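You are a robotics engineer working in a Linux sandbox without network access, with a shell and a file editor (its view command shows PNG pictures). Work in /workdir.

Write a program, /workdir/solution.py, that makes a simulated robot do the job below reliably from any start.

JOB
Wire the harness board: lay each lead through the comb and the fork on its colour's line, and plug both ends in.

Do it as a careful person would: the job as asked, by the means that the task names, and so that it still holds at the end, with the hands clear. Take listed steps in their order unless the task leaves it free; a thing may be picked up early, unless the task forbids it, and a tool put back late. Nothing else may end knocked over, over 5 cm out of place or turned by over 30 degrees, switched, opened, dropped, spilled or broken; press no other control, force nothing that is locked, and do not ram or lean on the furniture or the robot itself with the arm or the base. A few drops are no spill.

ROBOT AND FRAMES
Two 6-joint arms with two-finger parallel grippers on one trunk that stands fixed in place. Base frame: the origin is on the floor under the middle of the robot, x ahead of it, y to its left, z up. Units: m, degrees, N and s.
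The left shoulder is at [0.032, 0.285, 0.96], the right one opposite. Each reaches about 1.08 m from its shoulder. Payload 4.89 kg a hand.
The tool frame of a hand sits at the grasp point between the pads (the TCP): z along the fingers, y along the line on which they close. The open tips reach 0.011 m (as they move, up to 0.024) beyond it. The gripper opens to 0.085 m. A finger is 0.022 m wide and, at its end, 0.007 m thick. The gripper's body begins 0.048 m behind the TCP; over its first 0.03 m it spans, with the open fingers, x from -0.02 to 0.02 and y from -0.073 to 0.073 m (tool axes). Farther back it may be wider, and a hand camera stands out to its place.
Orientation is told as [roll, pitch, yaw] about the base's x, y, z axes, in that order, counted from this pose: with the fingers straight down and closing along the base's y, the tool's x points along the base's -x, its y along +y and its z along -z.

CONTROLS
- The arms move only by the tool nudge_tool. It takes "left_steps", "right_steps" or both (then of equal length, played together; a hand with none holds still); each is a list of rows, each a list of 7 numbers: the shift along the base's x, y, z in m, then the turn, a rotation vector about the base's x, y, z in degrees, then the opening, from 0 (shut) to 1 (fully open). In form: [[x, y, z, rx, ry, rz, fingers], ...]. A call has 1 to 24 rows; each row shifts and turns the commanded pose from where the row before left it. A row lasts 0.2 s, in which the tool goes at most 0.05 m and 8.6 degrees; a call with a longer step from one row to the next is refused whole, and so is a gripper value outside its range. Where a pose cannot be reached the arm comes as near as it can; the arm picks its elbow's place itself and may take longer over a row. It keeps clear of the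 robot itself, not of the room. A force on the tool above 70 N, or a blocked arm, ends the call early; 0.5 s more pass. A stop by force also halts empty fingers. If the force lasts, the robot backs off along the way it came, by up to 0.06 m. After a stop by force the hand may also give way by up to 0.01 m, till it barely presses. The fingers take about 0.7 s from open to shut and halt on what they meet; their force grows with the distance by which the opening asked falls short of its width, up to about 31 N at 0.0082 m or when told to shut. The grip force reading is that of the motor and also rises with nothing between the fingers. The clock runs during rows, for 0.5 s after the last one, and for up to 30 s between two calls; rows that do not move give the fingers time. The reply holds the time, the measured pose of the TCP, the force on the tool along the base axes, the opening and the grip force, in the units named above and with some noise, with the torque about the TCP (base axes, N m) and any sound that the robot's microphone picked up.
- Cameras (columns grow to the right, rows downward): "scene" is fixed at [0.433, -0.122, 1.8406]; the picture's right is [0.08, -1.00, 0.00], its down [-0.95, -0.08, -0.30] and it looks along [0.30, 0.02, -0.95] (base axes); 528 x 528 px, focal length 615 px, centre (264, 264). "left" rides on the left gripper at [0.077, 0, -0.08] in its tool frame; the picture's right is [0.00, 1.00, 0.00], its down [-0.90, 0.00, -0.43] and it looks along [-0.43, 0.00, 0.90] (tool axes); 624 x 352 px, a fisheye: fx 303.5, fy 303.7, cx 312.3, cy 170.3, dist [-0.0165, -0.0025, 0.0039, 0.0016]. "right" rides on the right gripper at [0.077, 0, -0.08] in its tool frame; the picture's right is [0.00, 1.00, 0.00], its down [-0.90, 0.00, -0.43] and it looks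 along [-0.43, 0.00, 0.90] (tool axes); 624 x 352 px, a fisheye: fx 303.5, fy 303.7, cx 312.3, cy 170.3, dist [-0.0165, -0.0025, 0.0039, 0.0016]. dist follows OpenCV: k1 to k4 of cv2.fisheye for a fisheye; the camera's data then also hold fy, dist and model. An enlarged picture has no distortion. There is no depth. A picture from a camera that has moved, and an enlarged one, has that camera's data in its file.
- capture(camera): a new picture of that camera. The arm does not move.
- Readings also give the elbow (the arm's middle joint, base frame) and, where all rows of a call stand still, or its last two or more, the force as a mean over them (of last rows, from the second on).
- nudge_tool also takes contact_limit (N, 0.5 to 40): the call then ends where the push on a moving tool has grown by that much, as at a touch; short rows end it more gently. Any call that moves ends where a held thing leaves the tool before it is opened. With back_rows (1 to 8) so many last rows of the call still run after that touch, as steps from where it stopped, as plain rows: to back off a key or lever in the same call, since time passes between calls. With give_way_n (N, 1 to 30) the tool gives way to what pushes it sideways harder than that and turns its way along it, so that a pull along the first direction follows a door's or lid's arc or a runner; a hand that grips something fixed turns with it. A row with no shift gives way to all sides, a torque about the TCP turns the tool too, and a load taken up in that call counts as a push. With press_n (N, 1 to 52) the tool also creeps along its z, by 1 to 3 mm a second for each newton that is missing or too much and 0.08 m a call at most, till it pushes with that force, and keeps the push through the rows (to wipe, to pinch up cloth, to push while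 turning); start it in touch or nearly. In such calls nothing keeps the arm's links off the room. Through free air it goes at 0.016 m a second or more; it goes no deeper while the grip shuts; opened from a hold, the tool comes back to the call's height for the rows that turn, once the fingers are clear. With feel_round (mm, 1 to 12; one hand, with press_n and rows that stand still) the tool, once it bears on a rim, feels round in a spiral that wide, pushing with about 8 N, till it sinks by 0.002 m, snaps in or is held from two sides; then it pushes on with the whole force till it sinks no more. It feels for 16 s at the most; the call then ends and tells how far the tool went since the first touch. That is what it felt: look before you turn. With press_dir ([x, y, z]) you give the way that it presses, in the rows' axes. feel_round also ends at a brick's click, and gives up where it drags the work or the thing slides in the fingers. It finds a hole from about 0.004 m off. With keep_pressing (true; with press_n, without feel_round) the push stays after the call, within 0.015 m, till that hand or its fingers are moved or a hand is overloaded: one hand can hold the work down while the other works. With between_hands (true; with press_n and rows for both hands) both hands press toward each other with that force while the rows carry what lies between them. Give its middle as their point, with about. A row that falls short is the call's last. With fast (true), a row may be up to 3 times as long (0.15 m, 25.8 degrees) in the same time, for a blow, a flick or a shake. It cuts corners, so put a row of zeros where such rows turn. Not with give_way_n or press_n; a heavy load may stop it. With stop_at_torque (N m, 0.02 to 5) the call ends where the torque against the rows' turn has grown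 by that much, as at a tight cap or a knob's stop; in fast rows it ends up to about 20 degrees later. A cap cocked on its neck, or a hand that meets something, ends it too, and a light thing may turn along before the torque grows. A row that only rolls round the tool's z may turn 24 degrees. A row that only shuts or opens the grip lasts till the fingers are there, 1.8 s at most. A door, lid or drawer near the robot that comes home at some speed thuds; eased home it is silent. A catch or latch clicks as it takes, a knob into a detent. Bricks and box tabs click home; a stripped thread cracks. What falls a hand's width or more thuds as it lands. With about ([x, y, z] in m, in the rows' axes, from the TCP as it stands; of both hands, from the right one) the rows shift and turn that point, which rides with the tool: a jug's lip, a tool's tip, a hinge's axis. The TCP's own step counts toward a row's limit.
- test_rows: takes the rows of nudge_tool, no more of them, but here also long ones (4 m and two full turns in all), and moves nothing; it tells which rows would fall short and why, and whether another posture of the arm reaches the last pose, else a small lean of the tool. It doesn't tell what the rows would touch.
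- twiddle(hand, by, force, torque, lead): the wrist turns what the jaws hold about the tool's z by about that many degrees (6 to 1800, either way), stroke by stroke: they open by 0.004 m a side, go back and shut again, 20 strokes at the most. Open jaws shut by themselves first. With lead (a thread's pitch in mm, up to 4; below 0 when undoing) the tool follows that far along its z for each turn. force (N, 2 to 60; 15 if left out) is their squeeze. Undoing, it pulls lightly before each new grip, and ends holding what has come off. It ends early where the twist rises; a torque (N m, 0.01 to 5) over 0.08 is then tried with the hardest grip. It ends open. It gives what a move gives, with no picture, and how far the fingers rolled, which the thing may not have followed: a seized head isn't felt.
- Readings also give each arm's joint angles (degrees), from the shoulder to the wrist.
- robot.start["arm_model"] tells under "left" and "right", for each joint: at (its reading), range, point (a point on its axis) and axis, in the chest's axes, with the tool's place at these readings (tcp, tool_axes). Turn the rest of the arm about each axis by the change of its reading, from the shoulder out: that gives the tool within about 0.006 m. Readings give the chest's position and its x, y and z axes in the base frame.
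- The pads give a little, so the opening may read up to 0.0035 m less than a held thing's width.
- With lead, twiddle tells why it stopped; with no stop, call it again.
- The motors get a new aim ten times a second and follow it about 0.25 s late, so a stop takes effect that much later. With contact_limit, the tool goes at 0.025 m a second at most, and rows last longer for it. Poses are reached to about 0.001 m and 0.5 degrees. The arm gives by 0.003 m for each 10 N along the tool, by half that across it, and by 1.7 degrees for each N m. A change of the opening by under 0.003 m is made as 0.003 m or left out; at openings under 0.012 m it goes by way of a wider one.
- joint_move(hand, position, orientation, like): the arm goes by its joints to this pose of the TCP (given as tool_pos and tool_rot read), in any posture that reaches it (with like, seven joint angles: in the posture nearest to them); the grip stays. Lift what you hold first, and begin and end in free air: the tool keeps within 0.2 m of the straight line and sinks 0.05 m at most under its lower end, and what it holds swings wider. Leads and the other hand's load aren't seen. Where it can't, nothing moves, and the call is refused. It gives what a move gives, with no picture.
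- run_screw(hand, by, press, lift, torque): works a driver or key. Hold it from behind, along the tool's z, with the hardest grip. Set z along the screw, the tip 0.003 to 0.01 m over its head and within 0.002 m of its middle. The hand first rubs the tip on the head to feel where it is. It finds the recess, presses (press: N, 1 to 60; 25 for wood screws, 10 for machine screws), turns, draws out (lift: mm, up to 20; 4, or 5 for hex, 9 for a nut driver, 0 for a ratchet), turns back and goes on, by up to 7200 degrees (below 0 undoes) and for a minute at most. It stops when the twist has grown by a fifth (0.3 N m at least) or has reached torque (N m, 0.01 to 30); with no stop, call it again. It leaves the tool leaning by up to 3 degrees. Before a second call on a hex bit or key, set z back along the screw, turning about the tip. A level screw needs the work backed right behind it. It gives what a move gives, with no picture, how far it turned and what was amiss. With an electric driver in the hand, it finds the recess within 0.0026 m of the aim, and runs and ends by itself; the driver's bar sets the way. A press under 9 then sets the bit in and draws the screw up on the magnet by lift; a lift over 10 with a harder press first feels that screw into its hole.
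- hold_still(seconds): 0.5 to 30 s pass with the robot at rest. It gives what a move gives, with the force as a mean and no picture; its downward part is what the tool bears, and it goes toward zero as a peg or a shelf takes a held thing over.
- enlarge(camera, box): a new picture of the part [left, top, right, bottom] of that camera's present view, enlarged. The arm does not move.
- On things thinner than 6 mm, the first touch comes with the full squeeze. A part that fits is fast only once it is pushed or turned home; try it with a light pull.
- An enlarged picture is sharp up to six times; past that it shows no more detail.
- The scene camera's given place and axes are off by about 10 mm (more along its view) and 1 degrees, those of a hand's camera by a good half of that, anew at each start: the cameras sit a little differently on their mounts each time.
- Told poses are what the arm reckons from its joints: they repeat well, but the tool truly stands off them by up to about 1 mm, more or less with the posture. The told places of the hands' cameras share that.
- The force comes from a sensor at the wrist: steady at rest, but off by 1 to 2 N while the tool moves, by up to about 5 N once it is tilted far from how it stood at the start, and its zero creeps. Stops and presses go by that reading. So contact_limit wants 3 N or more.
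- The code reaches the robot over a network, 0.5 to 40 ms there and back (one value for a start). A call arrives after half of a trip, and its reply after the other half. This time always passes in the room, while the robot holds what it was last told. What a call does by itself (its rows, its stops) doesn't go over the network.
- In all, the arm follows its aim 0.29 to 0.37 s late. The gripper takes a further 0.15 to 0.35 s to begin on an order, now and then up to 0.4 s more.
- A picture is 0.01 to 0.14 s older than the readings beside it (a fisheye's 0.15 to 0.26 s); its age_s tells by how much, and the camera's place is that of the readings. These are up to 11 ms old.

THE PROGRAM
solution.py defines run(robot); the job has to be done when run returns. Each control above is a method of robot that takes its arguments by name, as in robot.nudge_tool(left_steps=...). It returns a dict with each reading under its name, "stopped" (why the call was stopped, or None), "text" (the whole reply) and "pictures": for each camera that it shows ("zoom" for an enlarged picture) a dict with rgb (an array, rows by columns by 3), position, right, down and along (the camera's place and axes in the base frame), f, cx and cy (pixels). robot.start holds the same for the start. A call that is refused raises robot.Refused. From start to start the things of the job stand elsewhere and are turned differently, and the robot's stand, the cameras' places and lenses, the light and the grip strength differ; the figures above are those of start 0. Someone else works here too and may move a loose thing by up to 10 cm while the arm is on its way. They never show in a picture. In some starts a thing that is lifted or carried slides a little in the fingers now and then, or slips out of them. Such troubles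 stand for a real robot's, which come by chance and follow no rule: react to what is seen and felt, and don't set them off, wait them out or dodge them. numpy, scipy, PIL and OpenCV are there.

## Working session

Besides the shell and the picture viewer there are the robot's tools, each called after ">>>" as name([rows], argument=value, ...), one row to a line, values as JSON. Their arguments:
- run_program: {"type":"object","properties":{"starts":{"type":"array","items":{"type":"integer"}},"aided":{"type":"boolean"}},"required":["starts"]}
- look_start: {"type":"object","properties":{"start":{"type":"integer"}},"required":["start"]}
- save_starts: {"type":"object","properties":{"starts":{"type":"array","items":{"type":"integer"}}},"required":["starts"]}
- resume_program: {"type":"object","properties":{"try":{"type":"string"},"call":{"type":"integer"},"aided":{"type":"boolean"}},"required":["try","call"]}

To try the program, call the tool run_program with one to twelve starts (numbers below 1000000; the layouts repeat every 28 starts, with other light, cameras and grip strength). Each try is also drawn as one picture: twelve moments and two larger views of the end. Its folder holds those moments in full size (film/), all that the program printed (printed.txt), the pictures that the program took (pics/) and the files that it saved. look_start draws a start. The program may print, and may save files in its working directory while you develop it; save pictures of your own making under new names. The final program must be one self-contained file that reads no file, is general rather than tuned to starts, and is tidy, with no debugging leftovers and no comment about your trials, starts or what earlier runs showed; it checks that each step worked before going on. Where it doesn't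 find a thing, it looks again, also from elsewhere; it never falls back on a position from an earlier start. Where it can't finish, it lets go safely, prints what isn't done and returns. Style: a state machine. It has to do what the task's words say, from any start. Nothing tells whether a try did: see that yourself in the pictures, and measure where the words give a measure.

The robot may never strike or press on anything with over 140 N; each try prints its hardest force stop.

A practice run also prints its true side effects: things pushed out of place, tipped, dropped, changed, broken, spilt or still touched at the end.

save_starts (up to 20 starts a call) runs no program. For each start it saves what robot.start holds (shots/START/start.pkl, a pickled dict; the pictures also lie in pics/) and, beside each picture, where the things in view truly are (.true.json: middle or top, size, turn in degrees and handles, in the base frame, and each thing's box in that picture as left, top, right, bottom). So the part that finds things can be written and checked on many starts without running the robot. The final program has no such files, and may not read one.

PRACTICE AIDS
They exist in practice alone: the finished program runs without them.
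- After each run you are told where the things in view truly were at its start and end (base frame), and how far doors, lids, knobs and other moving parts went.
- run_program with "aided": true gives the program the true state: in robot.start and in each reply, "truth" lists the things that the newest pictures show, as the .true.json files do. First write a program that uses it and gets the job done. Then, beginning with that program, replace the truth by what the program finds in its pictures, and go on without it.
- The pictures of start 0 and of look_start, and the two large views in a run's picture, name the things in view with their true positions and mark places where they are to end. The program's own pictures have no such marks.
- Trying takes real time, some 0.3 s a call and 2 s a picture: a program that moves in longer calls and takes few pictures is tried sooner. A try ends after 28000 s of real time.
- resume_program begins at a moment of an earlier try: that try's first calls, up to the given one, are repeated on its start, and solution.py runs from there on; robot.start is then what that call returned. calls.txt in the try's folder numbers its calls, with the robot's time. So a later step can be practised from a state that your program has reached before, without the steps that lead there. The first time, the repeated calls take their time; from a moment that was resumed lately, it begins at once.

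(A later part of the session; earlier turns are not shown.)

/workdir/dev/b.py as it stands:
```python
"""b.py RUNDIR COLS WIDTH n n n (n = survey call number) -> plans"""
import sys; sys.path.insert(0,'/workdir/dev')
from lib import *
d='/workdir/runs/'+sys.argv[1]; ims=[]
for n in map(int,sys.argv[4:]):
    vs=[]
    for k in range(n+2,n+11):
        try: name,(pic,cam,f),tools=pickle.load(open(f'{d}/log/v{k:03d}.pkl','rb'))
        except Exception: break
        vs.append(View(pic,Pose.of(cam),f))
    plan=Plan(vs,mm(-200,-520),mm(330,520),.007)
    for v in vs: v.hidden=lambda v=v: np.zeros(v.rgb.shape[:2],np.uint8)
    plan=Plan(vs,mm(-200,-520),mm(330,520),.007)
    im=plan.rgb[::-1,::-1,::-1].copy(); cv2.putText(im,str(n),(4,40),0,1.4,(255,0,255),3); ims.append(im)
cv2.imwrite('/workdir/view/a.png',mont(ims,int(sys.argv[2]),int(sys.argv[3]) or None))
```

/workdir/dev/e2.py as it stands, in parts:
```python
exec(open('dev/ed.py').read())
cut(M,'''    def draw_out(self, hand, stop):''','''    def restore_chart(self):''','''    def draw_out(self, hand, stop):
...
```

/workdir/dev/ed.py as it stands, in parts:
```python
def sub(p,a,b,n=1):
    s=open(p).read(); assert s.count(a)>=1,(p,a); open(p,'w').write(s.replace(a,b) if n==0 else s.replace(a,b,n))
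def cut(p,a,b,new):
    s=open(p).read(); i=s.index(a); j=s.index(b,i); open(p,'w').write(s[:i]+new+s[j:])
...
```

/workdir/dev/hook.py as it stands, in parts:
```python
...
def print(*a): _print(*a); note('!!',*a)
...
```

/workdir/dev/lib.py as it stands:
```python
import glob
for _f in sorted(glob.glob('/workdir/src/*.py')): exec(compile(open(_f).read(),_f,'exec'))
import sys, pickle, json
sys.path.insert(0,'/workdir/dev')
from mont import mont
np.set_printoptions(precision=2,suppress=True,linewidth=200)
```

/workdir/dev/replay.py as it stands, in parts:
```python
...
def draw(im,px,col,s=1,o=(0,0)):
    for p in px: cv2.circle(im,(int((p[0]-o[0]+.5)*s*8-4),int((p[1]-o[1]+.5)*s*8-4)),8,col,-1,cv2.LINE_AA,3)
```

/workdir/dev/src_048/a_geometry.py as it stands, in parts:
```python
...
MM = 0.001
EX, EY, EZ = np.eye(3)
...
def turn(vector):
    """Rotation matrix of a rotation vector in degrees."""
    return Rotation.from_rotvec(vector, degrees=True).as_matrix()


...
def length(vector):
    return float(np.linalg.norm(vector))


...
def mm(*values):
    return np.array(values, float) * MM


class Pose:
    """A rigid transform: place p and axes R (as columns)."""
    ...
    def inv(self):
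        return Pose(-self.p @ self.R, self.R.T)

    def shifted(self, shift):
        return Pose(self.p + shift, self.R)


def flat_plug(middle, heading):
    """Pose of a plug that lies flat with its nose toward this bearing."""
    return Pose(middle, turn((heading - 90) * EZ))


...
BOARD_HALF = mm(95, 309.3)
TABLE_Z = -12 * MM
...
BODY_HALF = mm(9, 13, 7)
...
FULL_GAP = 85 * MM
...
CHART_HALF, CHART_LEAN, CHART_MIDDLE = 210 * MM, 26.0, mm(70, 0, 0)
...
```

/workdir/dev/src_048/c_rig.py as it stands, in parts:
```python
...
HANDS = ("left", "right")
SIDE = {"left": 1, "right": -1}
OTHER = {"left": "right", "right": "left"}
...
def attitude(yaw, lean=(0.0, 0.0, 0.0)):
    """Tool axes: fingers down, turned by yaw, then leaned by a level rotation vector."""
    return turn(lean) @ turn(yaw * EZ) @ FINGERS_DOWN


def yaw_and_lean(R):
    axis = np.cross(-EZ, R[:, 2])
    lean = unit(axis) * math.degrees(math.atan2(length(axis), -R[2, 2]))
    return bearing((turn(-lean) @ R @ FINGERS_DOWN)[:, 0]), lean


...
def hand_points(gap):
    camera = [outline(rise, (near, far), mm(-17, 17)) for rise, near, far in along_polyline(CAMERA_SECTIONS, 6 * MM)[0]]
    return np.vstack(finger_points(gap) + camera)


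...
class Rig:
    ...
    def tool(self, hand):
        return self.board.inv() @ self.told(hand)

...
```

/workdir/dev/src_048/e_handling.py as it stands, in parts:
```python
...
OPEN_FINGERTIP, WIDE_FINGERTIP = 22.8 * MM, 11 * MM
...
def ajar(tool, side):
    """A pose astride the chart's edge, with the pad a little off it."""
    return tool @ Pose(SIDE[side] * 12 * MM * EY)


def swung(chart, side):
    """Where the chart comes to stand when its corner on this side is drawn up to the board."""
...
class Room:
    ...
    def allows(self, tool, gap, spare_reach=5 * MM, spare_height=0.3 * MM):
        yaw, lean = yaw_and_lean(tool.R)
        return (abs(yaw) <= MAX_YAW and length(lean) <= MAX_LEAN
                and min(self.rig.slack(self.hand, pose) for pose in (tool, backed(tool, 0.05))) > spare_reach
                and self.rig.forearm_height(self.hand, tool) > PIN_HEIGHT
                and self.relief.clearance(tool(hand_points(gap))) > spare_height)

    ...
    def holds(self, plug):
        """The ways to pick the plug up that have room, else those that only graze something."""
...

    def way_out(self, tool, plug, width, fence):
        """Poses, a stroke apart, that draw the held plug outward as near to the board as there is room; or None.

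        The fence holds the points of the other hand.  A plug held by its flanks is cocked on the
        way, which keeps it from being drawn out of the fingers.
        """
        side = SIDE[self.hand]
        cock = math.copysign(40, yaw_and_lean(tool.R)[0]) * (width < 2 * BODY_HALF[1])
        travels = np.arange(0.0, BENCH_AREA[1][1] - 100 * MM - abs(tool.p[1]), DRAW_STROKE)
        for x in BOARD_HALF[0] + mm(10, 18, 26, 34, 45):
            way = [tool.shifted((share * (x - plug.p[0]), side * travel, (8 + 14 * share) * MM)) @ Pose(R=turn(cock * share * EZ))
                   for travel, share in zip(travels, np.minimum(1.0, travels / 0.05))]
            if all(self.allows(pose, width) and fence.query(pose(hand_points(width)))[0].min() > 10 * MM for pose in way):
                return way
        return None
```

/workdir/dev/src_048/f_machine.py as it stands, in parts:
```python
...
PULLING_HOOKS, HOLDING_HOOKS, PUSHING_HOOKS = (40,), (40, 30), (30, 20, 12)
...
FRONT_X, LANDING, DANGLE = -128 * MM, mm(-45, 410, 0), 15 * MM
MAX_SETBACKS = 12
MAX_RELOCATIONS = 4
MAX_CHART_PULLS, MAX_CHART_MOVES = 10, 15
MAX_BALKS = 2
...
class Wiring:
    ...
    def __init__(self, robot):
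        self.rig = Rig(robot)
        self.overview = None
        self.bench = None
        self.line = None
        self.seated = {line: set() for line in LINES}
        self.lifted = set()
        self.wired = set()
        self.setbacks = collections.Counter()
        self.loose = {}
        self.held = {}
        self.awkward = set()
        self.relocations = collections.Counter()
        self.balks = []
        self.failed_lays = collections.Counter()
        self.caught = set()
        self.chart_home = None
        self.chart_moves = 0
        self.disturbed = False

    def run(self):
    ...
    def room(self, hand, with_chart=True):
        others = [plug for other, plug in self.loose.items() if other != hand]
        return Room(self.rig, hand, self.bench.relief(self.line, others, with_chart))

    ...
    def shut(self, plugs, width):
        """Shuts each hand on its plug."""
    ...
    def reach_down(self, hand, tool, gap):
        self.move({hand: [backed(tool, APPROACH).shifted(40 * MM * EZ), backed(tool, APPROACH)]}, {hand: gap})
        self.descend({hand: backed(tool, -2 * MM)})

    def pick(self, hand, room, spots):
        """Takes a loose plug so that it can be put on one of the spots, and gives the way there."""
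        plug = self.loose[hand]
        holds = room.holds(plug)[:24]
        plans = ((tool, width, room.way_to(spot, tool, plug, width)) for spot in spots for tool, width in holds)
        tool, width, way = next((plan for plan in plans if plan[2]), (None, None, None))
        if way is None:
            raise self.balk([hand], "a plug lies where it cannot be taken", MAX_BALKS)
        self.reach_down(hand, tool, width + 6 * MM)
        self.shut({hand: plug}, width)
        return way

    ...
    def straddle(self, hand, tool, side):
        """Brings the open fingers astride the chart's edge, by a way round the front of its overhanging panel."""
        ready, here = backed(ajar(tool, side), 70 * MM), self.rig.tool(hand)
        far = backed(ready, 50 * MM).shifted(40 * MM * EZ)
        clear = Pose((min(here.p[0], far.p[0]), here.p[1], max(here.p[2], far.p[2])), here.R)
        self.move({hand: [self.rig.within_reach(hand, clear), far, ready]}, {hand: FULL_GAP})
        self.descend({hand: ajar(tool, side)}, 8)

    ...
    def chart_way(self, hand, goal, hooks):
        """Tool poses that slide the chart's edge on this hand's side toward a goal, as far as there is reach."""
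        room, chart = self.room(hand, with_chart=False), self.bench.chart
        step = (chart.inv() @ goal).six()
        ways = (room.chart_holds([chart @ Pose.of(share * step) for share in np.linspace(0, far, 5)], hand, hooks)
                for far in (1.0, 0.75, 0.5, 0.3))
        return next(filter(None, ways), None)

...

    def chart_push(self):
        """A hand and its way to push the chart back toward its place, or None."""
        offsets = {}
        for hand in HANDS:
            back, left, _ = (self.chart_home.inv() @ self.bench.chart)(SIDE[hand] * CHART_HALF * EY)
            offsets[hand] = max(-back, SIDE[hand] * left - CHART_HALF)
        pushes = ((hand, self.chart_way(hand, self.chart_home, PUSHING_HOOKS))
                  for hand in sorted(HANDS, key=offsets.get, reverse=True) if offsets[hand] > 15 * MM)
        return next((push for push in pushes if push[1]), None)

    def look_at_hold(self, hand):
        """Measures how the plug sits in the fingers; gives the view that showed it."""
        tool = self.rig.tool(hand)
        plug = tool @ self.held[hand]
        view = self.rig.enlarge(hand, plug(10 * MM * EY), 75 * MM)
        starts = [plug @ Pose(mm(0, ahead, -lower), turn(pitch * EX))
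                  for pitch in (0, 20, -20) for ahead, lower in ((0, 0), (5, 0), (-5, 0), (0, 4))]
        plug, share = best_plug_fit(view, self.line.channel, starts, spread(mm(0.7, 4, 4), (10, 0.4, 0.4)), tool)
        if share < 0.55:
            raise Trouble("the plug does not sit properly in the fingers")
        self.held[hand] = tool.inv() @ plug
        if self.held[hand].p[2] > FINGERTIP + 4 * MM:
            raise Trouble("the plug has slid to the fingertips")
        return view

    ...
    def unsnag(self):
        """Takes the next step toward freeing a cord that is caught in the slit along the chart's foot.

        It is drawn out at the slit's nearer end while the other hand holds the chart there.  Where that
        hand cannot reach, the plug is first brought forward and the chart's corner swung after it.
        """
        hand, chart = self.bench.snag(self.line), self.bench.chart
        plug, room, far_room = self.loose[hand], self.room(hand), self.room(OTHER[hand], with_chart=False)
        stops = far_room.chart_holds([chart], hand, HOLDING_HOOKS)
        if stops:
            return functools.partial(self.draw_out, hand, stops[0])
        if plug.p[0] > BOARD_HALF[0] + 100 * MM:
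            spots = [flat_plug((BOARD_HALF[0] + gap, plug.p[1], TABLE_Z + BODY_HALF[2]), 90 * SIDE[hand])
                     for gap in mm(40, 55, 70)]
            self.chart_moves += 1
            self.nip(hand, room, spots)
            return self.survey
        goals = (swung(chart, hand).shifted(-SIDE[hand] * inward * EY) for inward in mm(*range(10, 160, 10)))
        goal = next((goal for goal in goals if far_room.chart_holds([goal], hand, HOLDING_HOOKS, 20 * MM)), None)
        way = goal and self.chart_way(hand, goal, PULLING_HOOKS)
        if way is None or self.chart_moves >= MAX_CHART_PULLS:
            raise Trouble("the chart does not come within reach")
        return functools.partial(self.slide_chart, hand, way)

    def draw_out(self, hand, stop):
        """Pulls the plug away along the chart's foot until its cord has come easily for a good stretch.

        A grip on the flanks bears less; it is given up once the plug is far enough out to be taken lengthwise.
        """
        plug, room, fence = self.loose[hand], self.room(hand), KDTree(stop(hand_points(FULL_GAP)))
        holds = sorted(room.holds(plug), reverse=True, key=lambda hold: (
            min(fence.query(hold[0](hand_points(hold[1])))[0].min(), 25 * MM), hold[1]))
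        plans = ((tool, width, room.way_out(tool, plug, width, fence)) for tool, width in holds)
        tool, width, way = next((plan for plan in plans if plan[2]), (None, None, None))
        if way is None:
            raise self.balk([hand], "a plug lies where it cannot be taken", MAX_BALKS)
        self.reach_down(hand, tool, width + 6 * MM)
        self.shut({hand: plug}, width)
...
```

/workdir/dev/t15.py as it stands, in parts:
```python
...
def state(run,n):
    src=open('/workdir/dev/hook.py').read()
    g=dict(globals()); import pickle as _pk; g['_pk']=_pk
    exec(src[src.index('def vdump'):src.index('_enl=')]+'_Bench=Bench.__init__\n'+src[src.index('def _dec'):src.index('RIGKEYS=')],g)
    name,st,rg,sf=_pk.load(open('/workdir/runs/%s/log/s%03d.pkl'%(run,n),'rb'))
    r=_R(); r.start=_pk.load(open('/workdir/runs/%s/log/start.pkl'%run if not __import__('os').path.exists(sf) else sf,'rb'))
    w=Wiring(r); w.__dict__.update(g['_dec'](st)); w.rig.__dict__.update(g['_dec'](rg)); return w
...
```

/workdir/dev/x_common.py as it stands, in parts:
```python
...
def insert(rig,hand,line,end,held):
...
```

```bash
cd /workdir; f(){ sed -n "/== n$2 .* draw_out/,/== n.* \(survey\|recover\)/p" runs/$1/out.txt | grep -E ' mv n|stopped' | sed -E 's/ +mv n//; s/ err \[[^]]*\]//g; s/ +/ /g; s/\.[0-9]//g' | cut -c1-70 | tr '\n' '|'; echo; echo; }; f 037_start31 210; f 037_start31 253; f 037_start31 386; f 037_start59 200; f 036_start5 220; python3 dev/b.py 037_start31 2 900 149 198 241 374
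```

```text
212 l [128 161 29] F [-0 0 -0] gap 24| n213 stopped in row 7 (left hand): the force on the tool changed by a|213 l [128 153 14] F [-1 0 0] gap 24|214 l [128 153 15. ] F [-1 1 0] gap 18|215 r [96 49 98] F [ 0 1 -0] gap 85|216 r [135 40 40] F [ 0 0 -0] gap 85|217 l [128. 152 22] F [-1 0 -0] gap 18|218 l [123 161 25] F [-0. -4 -1] gap 18|219 l [119. 168 27] F [ 0 -10. -1] gap 18|221 l [113 176 31. ] F [ 2 -15 -1] gap 18|222 l [109. 185 33] F [ 2 -15 -2] gap 18|224 l [104 196 35] F [ 3. -14 -2. ] gap 18|225 l [104 206 35] F [ 2 -15 -2] gap 18|227 l [104 215 36] F [ 3 -15 -2] gap 18|228 l [104 226. 36] F [ 3. -14 -2] gap 18|230 l [104 236 35] F [ 3 -14 -2] gap 18|231 l [104 247 35] F [ 2 -13 -2] gap 18|233 l [104 255 35] F [ 3. -16 -2] gap 18|234 l [105. 264 35] F [ 3 -18 -2] gap 18|236 l [104 273 36] F [ 3 -19 -2] gap 18|237 l [126 248 25] F [-0 -0 4] gap 18| n238 stopped in row 3 (left hand): the force on the tool changed by a|238 l [127 248 25] F [-1 0. 1] gap 18|239 l [127 248 24] F [-1. 0 -0] gap 26|240 l [126 263 84] F [-1 0 -0] gap 26|241 r [ 97 60 138] F [ 0 0 -1. ] gap 85|

254 l [125 232 39] F [-0 0 -0] gap 32| n255 stopped in row 7 (left hand): the force on the tool changed by a|255 l [126 232 24] F [-0 0 0] gap 32|256 l [126. 232 25] F [-0 1. 2] gap 26|257 r [93 57 98] F [ 0 1. -0] gap 85|258 r [132 47 40] F [ 0 0 -0] gap 85|259 l [126 232 29] F [-0 0 -0] gap 26|260 l [125 241 34] F [ 4 -1 -1] gap 26| n262 stopped in row 5 (left hand): the held thing left the tool; the |262 l [119 252 37] F [-0 0 -0] gap 0|263 l [126 250 31] F [-0 0 -0] gap 0| n264 stopped in row 3 (left hand): the force on the tool changed by a|264 l [126 251 26] F [-0 0 0] gap 0|265 l [126 251 26] F [-0 0. -0. ] gap 34|266 l [123 251 84] F [-0 0 -0] gap 34|267 r [ 93 67 139] F [0 1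 0. ] gap 85|

387 l [118 301 39] F [ 0 0 -0] gap 32| n388 stopped in row 7 (left hand): the force on the tool changed by a|388 l [119 300 23] F [-0 0 1] gap 32|389 l [119. 300 24] F [0 0 2] gap 26|390 r [89. 82 83] F [ 0 1 -0] gap 84|391 r [130 69 25] F [ 0 0 -0] gap 84|392 l [119 300 30. ] F [-0 0 -0] gap 26|393 l [115 310 33] F [-0 -1 -0] gap 26|394 l [113. 317. 35] F [ 0 -8 -0] gap 26|396 l [110 324 38] F [ 0 -12 -1] gap 26|397 l [107 334 42. ] F [ 1 -14 -1] gap 26|399 l [104 343 44] F [ 1 -15 -2. ] gap 26|400 l [104 351 43] F [ 2 -21 -2] gap 26|402 l [105 360. 43] F [ 2 -25 -3] gap 26|403 l [104 369 43] F [ 2 -24 -3] gap 26|405 l [104 378 43] F [ 2 -26 -3] gap 26|406 l [104 390 43] F [ 2 -23 -3] gap 26|408 l [104 410 45] F [-0 0 -0] gap 26|409 l [105. 420 45. ] F [-0 0 -0] gap 26|411 l [104 430 44] F [-0 -0 0] gap 26|412 l [104 440 45] F [-0 0 -0] gap 26|414 l [104 450 45] F [-0 0 -0] gap 26|415 l [104 460 45. ] F [-0 0 -0] gap 26|417 l [118 460 30] F [-0 0 -0] gap 26|418 l [118 460 24] F [-0 0 0] gap 26|419 l [118 460 23] F [0. 0 0. ] gap 34|420 l [119 461 84] F [-0 0 -0] gap 34|421 r [ 93 91 124] F [ 0 1 -0] gap 84|

201 l [121. 162 30. ] F [-2 -1 1] gap 24|202 l [121 150 16] F [-2 -1 1] gap 24|203 l [121 150 16] F [-2 -1 2. ] gap 17|204 r [97 54 97] F [ 0 0 -0] gap 84|205 r [138 47 39] F [ 0 1 -0] gap 84|206 l [121 151 25] F [-2 -2 1] gap 17|207 l [121 160 28] F [-1 -6 0] gap 17|208 l [120 167 29] F [ -1 -10 0] gap 17|210 l [120 176 33] F [ 1 -13 1] gap 17|211 l [120 187 36] F [ -1 -10 2] gap 17|213 l [120 196 39] F [ 0 -14 0] gap 17|214 l [120 206 39] F [ -0 -13 1] gap 17|216 l [120 216 38] F [ -0 -14 0] gap 17|217 l [120 226 39] F [ 0 -14 0] gap 17|219 l [120 236 39] F [ -0 -14 0] gap 17|220 l [120 246 39. ] F [ -1 -14 0] gap 17|222 l [119 257 38] F [-3 -9 -0]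 gap 17|223 l [120 268. 39] F [ -1 -12 1. ] gap 17|225 l [119 277 38] F [ -1 -11. 0] gap 17|226 l [119 287 37] F [ -3 -11 -0] gap 17|228 l [120. 297 37] F [ -3 -12. -0. ] gap 17|229 l [120 307. 39] F [ -1 -13 0] gap 17|231 l [119 315 37] F [ -2 -18 0] gap 17|232 l [119 323 38] F [ -2 -21 -0] gap 18|234 l [120. 333 38. ] F [ -1 -19 0] gap 18|235 l [120 343 38] F [ -3 -19. 2] gap 18|237 l [120 361 39] F [-2 -2 1] gap 18|238 l [120 371 39] F [-2 -2. 1] gap 18|240 l [121. 382. 39] F [-2 -1 1] gap 17|241 l [121. 392 39] F [-2 -1 1] gap 17|243 l [121 402. 39] F [-2 -2 1] gap 17|244 l [121. 411 39] F [-1 -2 1] gap 17|246 l [121 410 26. ] F [-2. -1 1] gap 17|247 l [121 410 19] F [-3. -1 3] gap 17|248 l [121 410 18] F [-2 -2 4] gap 26|249 l [121 427 83] F [-2 -1 1] gap 26|250 r [100 67 139] F [ 0 0 -0] gap 84|

221 r [ 178 -191 35] F [0 0 0] gap 24|222 r [ 177. -191 15] F [-0 0. 0] gap 24|223 r [ 177. -191 15] F [-0 0 0] gap 18|224 l [103 -70 99] F [1. 1 0] gap 84|225 l [144 -64 41] F [1 2 0] gap 84|226 r [ 176 -192 25] F [ 0 0 -0] gap 18|227 r [ 162 -202 29. ] F [-0 1 -0] gap 18|228 r [ 148. -211 31] F [-0 5 -1. ] gap 18|230 r [ 133 -220 34. ] F [ 0 10 -1] gap 18|231 r [ 118 -229 36] F [ 1 11 -1] gap 18|233 r [ 104 -239 39] F [ 2 11 -2] gap 18|234 r [ 104 -249 40] F [ 1 12 -1] gap 18|236 r [ 104 -259 40] F [ 2 11 -1] gap 18|237 r [ 104 -270 40] F [ 1 10 -1] gap 18|239 r [ 104 -280 40] F [ 0 6 -0] gap 18|240 r [ 105 -293 40] F [ 0. 0 -0] gap 18|242 r [ 105. -303 40] F [-0 0 -0] gap 18|243 r [ 104 -313 40] F [ 0 0 -0] gap 18|245 r [ 104 -323 40] F [0 0 0] gap 18|246 r [ 104 -333 40] F [0 1. 0. ] gap 18|248 r [ 104 -342 40] F [0 0 0] gap 18|249 r [ 174 -343 26] F [-0 0 0. ] gap 18|250 r [ 177. -341 17] F [-0 -0 0] gap 18|251 r [ 176 -341 17] F [-0. -0 0] gap 26|252 r [ 177. -341 84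] F [-0. -0 0] gap 26|253 l [105 -82 140. ] F [0 1 0] gap 84|
```

View /workdir/view/a.png

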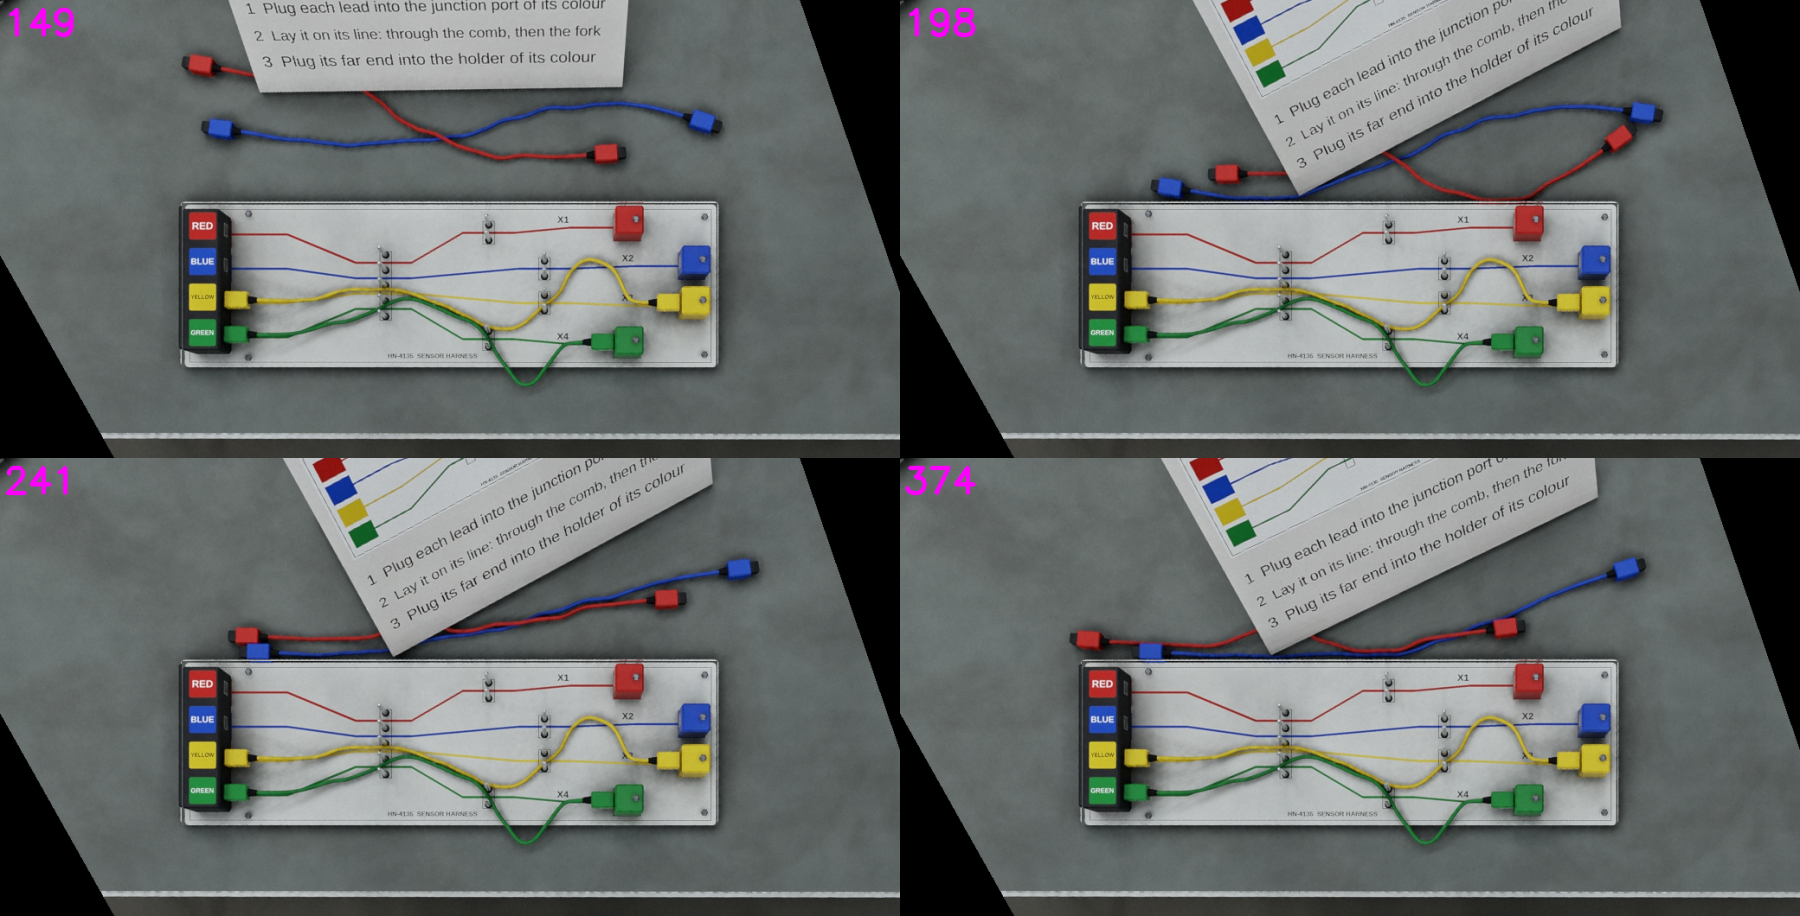

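```bash
cd /workdir; cat > /tmp/t.py <<'EOF'
import sys; sys.path.insert(0,'/workdir/dev')
exec(open('/workdir/dev/t15.py').read())
def astr(side, hook, height, lean, roll):
    edge = np.array([height * math.tan(math.radians(CHART_LEAN)), SIDE[side] * CHART_HALF, height])
    R = turn(SIDE[side]*roll*EX) @ turn(-SIDE[side] * hook * EZ) @ attitude(0, -lean * EY)
    return Pose(edge - R @ (0.0, SIDE[side] * FULL_GAP / 2, WIDE_FINGERTIP - (12 + hook / 3) * MM), R)
for run,n,hand in (('037_start61',249,'right'),('037_start31',193,'left')):
    w=state(run,n); far=w.room(OTHER[hand],with_chart=False); chart=w.bench.chart
    for roll in (0,10,20,30):
        res=None
        for inward in mm(*range(-50,160,10)):
            goal=swung(chart,hand).shifted(-SIDE[hand]*inward*EY)
            for hook,lean,height in itertools.product((40,30),(35,45,50),mm(50,65,80)):
                t=goal@astr(hand,hook,height,lean,roll)
                if far.allows(ajar(t,hand).shifted(-8*MM*EZ),FULL_GAP,20*MM): res=(round(inward*1e3),hook,lean,round(height*1e3),t); break
            if res: break
        if res:
            t=res[4]; P=goal.inv()(t(hand_points(FULL_GAP))); ins=np.abs(P[:,1])<CHART_HALF-2*MM
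            front=(P[:,2]*math.tan(math.radians(26))-P[:,0])[ins]*math.cos(math.radians(26))
            print(run,'roll',roll,res[:4],'out of edge %.0f'%(1e3*((SIDE[hand]*t(hand_points(FULL_GAP))[:,1]).max()-SIDE[hand]*goal(SIDE[hand]*CHART_HALF*EY)[1])),'panel clearance %.0f'%(1e3*np.abs(front).min()), 'lean',yaw_and_lean(t.R)[1].round())
        else: print(run,roll,None)
w=state('037_start61',266); hand='right'; plug=w.loose[hand]; room=w.room(hand); far=w.room('left',with_chart=False)
for roll in (0,10,20,30):
    for hook,lean,height in itertools.product((40,30),(35,45,50),mm(50,65,80)):
        t=w.bench.chart@astr(hand,hook,height,lean,roll)
        if far.allows(ajar(t,hand).shifted(-8*MM*EZ),FULL_GAP,2*MM): break
    fence=KDTree(t(hand_points(FULL_GAP))); print(roll,hook,lean,height,max(fence.query(tool(hand_points(width)))[0].min() for tool,width in room.holds(plug))*1e3)
EOF
python3 /tmp/t.py
```

```text
037_start61 roll 0 (100, 30, 45, 65) out of edge 74 panel clearance 0 lean [  1. -45.   0.]
037_start61 roll 10 (80, 30, 50, 65) out of edge 71 panel clearance 0 lean [ -6. -45.   0.]
037_start61 roll 20 (80, 30, 45, 65) out of edge 65 panel clearance 0 lean [-13. -36.   0.]
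037_start61 roll 30 (80, 30, 50, 80) out of edge 63 panel clearance 0 lean [-19. -37.   0.]
037_start31 roll 0 (140, 30, 35, 50) out of edge 73 panel clearance 3 lean [ -8. -34.   0.]
037_start31 roll 10 (100, 30, 50, 65) out of edge 73 panel clearance 0 lean [ -4. -45.   0.]
037_start31 roll 20 (100, 30, 50, 80) out of edge 70 panel clearance 0 lean [  4. -43.   0.]
037_start31 roll 30 (90, 30, 50, 80) out of edge 63 panel clearance 0 lean [ 12. -40.   0.]
0 40 35 0.065 3.744341658813384
10 40 35 0.065 4.760369924380504
20 40 35 0.08 4.280185110032878
30 40 35 0.08 6.479141340825483
```

```bash
cd /workdir; cat > /tmp/e4.py <<'EOF'
exec(open('dev/ed.py').read())
cut(M,'''        if stops:
            return functools.partial(self.draw_out''','            self.chart_moves += 1\n            self.nip','''        draw = stops and room.draw(plug, stops[0])
        if draw:
            return functools.partial(self.draw_out, hand, stops[0], *draw)
        if stops or plug.p[0] > BOARD_HALF[0] + 100 * MM:
            spots = [flat_plug((x, plug.p[1], TABLE_Z + BODY_HALF[2]), 90 * SIDE[hand])
                     for x in BOARD_HALF[0] + mm(40, 55, 70) if abs(x - plug.p[0]) > 12 * MM]
''')
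sub(M,'def draw_out(self, hand, stop):','def draw_out(self, hand, stop, tool, width, way):')
cut(M,'        plug, room, fence = self.loose[hand], self.room(hand), KDTree','        self.chart_moves += 1\n        self.straddle(OTHER','''        self.reach_down(hand, tool, width + 6 * MM)
        self.shut({hand: self.loose[hand]}, width)
''')
sub(H,'''    def way_out(self, tool, plug, width, fence):''','''    def draw(self, plug, other_tool):
        """(tool pose, width held, way) to draw a plug outward beside the other, open hand; or None."""
        fence = KDTree(other_tool(hand_points(FULL_GAP)))
        holds = sorted(self.holds(plug), reverse=True, key=lambda hold: (
            min(fence.query(hold[0](hand_points(hold[1])))[0].min(), 25 * MM), hold[1]))
        plans = ((tool, width, self.way_out(tool, plug, width, fence)) for tool, width in holds)
        return next((plan for plan in plans if plan[2]), None)

    def way_out(self, tool, plug, width, fence):''')
cut(M,'    def chart_push(self):','    def look_at_hold','''    def chart_push(self):
        """A hand and its way to push the chart back toward its place, or None; a push that was in vain is not repeated."""
        offsets = {}
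        for hand in HANDS:
            corner = (self.chart_home.inv() @ self.bench.chart)(SIDE[hand] * CHART_HALF * EY)
            if all(length(corner - earlier) > 15 * MM for earlier in self.pushed_corners):
                offsets[hand] = max(-corner[0], SIDE[hand] * corner[1] - CHART_HALF), corner
        for hand, (offset, corner) in sorted(offsets.items(), key=lambda item: -item[1][0]):
            way = offset > 15 * MM and self.chart_way(hand, self.chart_home, PUSHING_HOOKS)
            if way:
                self.pushed_corners.append(corner)
                return hand, way
        return None

''')
sub(M,'        self.chart_moves = 0\n','        self.chart_moves = 0\n        self.pushed_corners = []\n')
sub(M,'''        self.chart_moves += 1
        self.straddle(OTHER[hand], stop, hand)''','''        self.chart_moves, self.pushed_corners = self.chart_moves + 1, []
        self.straddle(OTHER[hand], stop, hand)''')
sub(M,'MAX_SETBACKS = 12','MAX_SETBACKS = 18')
sub(M,'MAX_CHART_PULLS, MAX_CHART_MOVES = 10, 15','MAX_CHART_PULLS, MAX_CHART_MOVES = 15, 25')
EOF
python3 /tmp/e4.py; sed -n '/def unsnag/,/def relocate/p' src/f_machine.py; bash dev/mk.sh "ABORT=16" "TMAX=1500"
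```

```text
    def unsnag(self):
        """Takes the next step toward freeing a cord that is caught in the slit along the chart's foot.

        It is drawn out at the slit's nearer end while the other hand holds the chart there.  Where that
        hand cannot reach, the plug is first brought forward and the chart's corner swung after it.
        """
        hand, chart = self.bench.snag(self.line), self.bench.chart
        plug, room, far_room = self.loose[hand], self.room(hand), self.room(OTHER[hand], with_chart=False)
        stops = far_room.chart_holds([chart], hand, HOLDING_HOOKS)
        draw = stops and room.draw(plug, stops[0])
        if draw:
            return functools.partial(self.draw_out, hand, stops[0], *draw)
        if stops or plug.p[0] > BOARD_HALF[0] + 100 * MM:
            spots = [flat_plug((x, plug.p[1], TABLE_Z + BODY_HALF[2]), 90 * SIDE[hand])
                     for x in BOARD_HALF[0] + mm(40, 55, 70) if abs(x - plug.p[0]) > 12 * MM]
            self.chart_moves += 1
            self.nip(hand, room, spots)
            return self.survey
        goals = (swung(chart, hand).shifted(-SIDE[hand] * inward * EY) for inward in mm(*range(10, 160, 10)))
        goal = next((goal for goal in goals if far_room.chart_holds([goal], hand, HOLDING_HOOKS, 20 * MM)), None)
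        way = goal and self.chart_way(hand, goal, PULLING_HOOKS)
        if way is None or self.chart_moves >= MAX_CHART_PULLS:
            raise Trouble("the chart does not come within reach")
        return functools.partial(self.slide_chart, hand, way)

    def draw_out(self, hand, stop, tool, width, way):
        """Pulls the plug away along the chart's foot until its cord has come easily for a good stretch.

        A grip on the flanks bears less; it is given up once the plug is far enough out to be taken lengthwise.
        """
        self.reach_down(hand, tool, width + 6 * MM)
        self.shut({hand: self.loose[hand]}, width)
        self.chart_moves, self.pushed_corners = self.chart_moves + 1, []
        self.straddle(OTHER[hand], stop, hand)
        self.move({hand: way[:1]}, settle=2)
        idle, easy = self.rig.force(hand), 0.0
        for pose in way[1:]:
            stopped = self.rig.go(hand, pose, step=3 * MM, settle=2, loaded=True)
            pull = length(self.rig.force(hand) - idle)
            easy = easy + DRAW_STROKE if pull < 3.5 else 0.0
            regrip = width < 2 * BODY_HALF[1] and abs(pose.p[1] - tool.p[1]) > 70 * MM
            if stopped or pull > (FLANK_FORCE if regrip else DRAW_FORCE) or easy > 55 * MM:
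                break
        eased = self.rig.tool(hand).shifted(-SIDE[hand] * pull * CORD_GIVE * EY)
        down = Pose((max(tool.p[0], eased.p[0]), eased.p[1], tool.p[2]), eased.R)
        self.rig.go(hand, eased, down.shifted(8 * MM * EZ), step=5 * MM)
        self.rig.go(hand, down, step=3 * MM, contact_limit=3.5)
        self.let_go(hand, width + 8 * MM)
        self.withdraw(OTHER[hand], hand)
        if easy < 55 * MM:
            raise Trouble("the cord has not come out of the chart's foot")
        return self.survey

    def slide_chart(self, hand, way):
        """Slides the chart along the table by its edge on this hand's side."""
        self.chart_moves += 1
        self.straddle(hand, way[0], hand)
        self.rig.go(hand, *way, step=5 * MM, contact_limit=10)
        self.withdraw(hand, hand)
        return self.survey

    def relocate(self):
```

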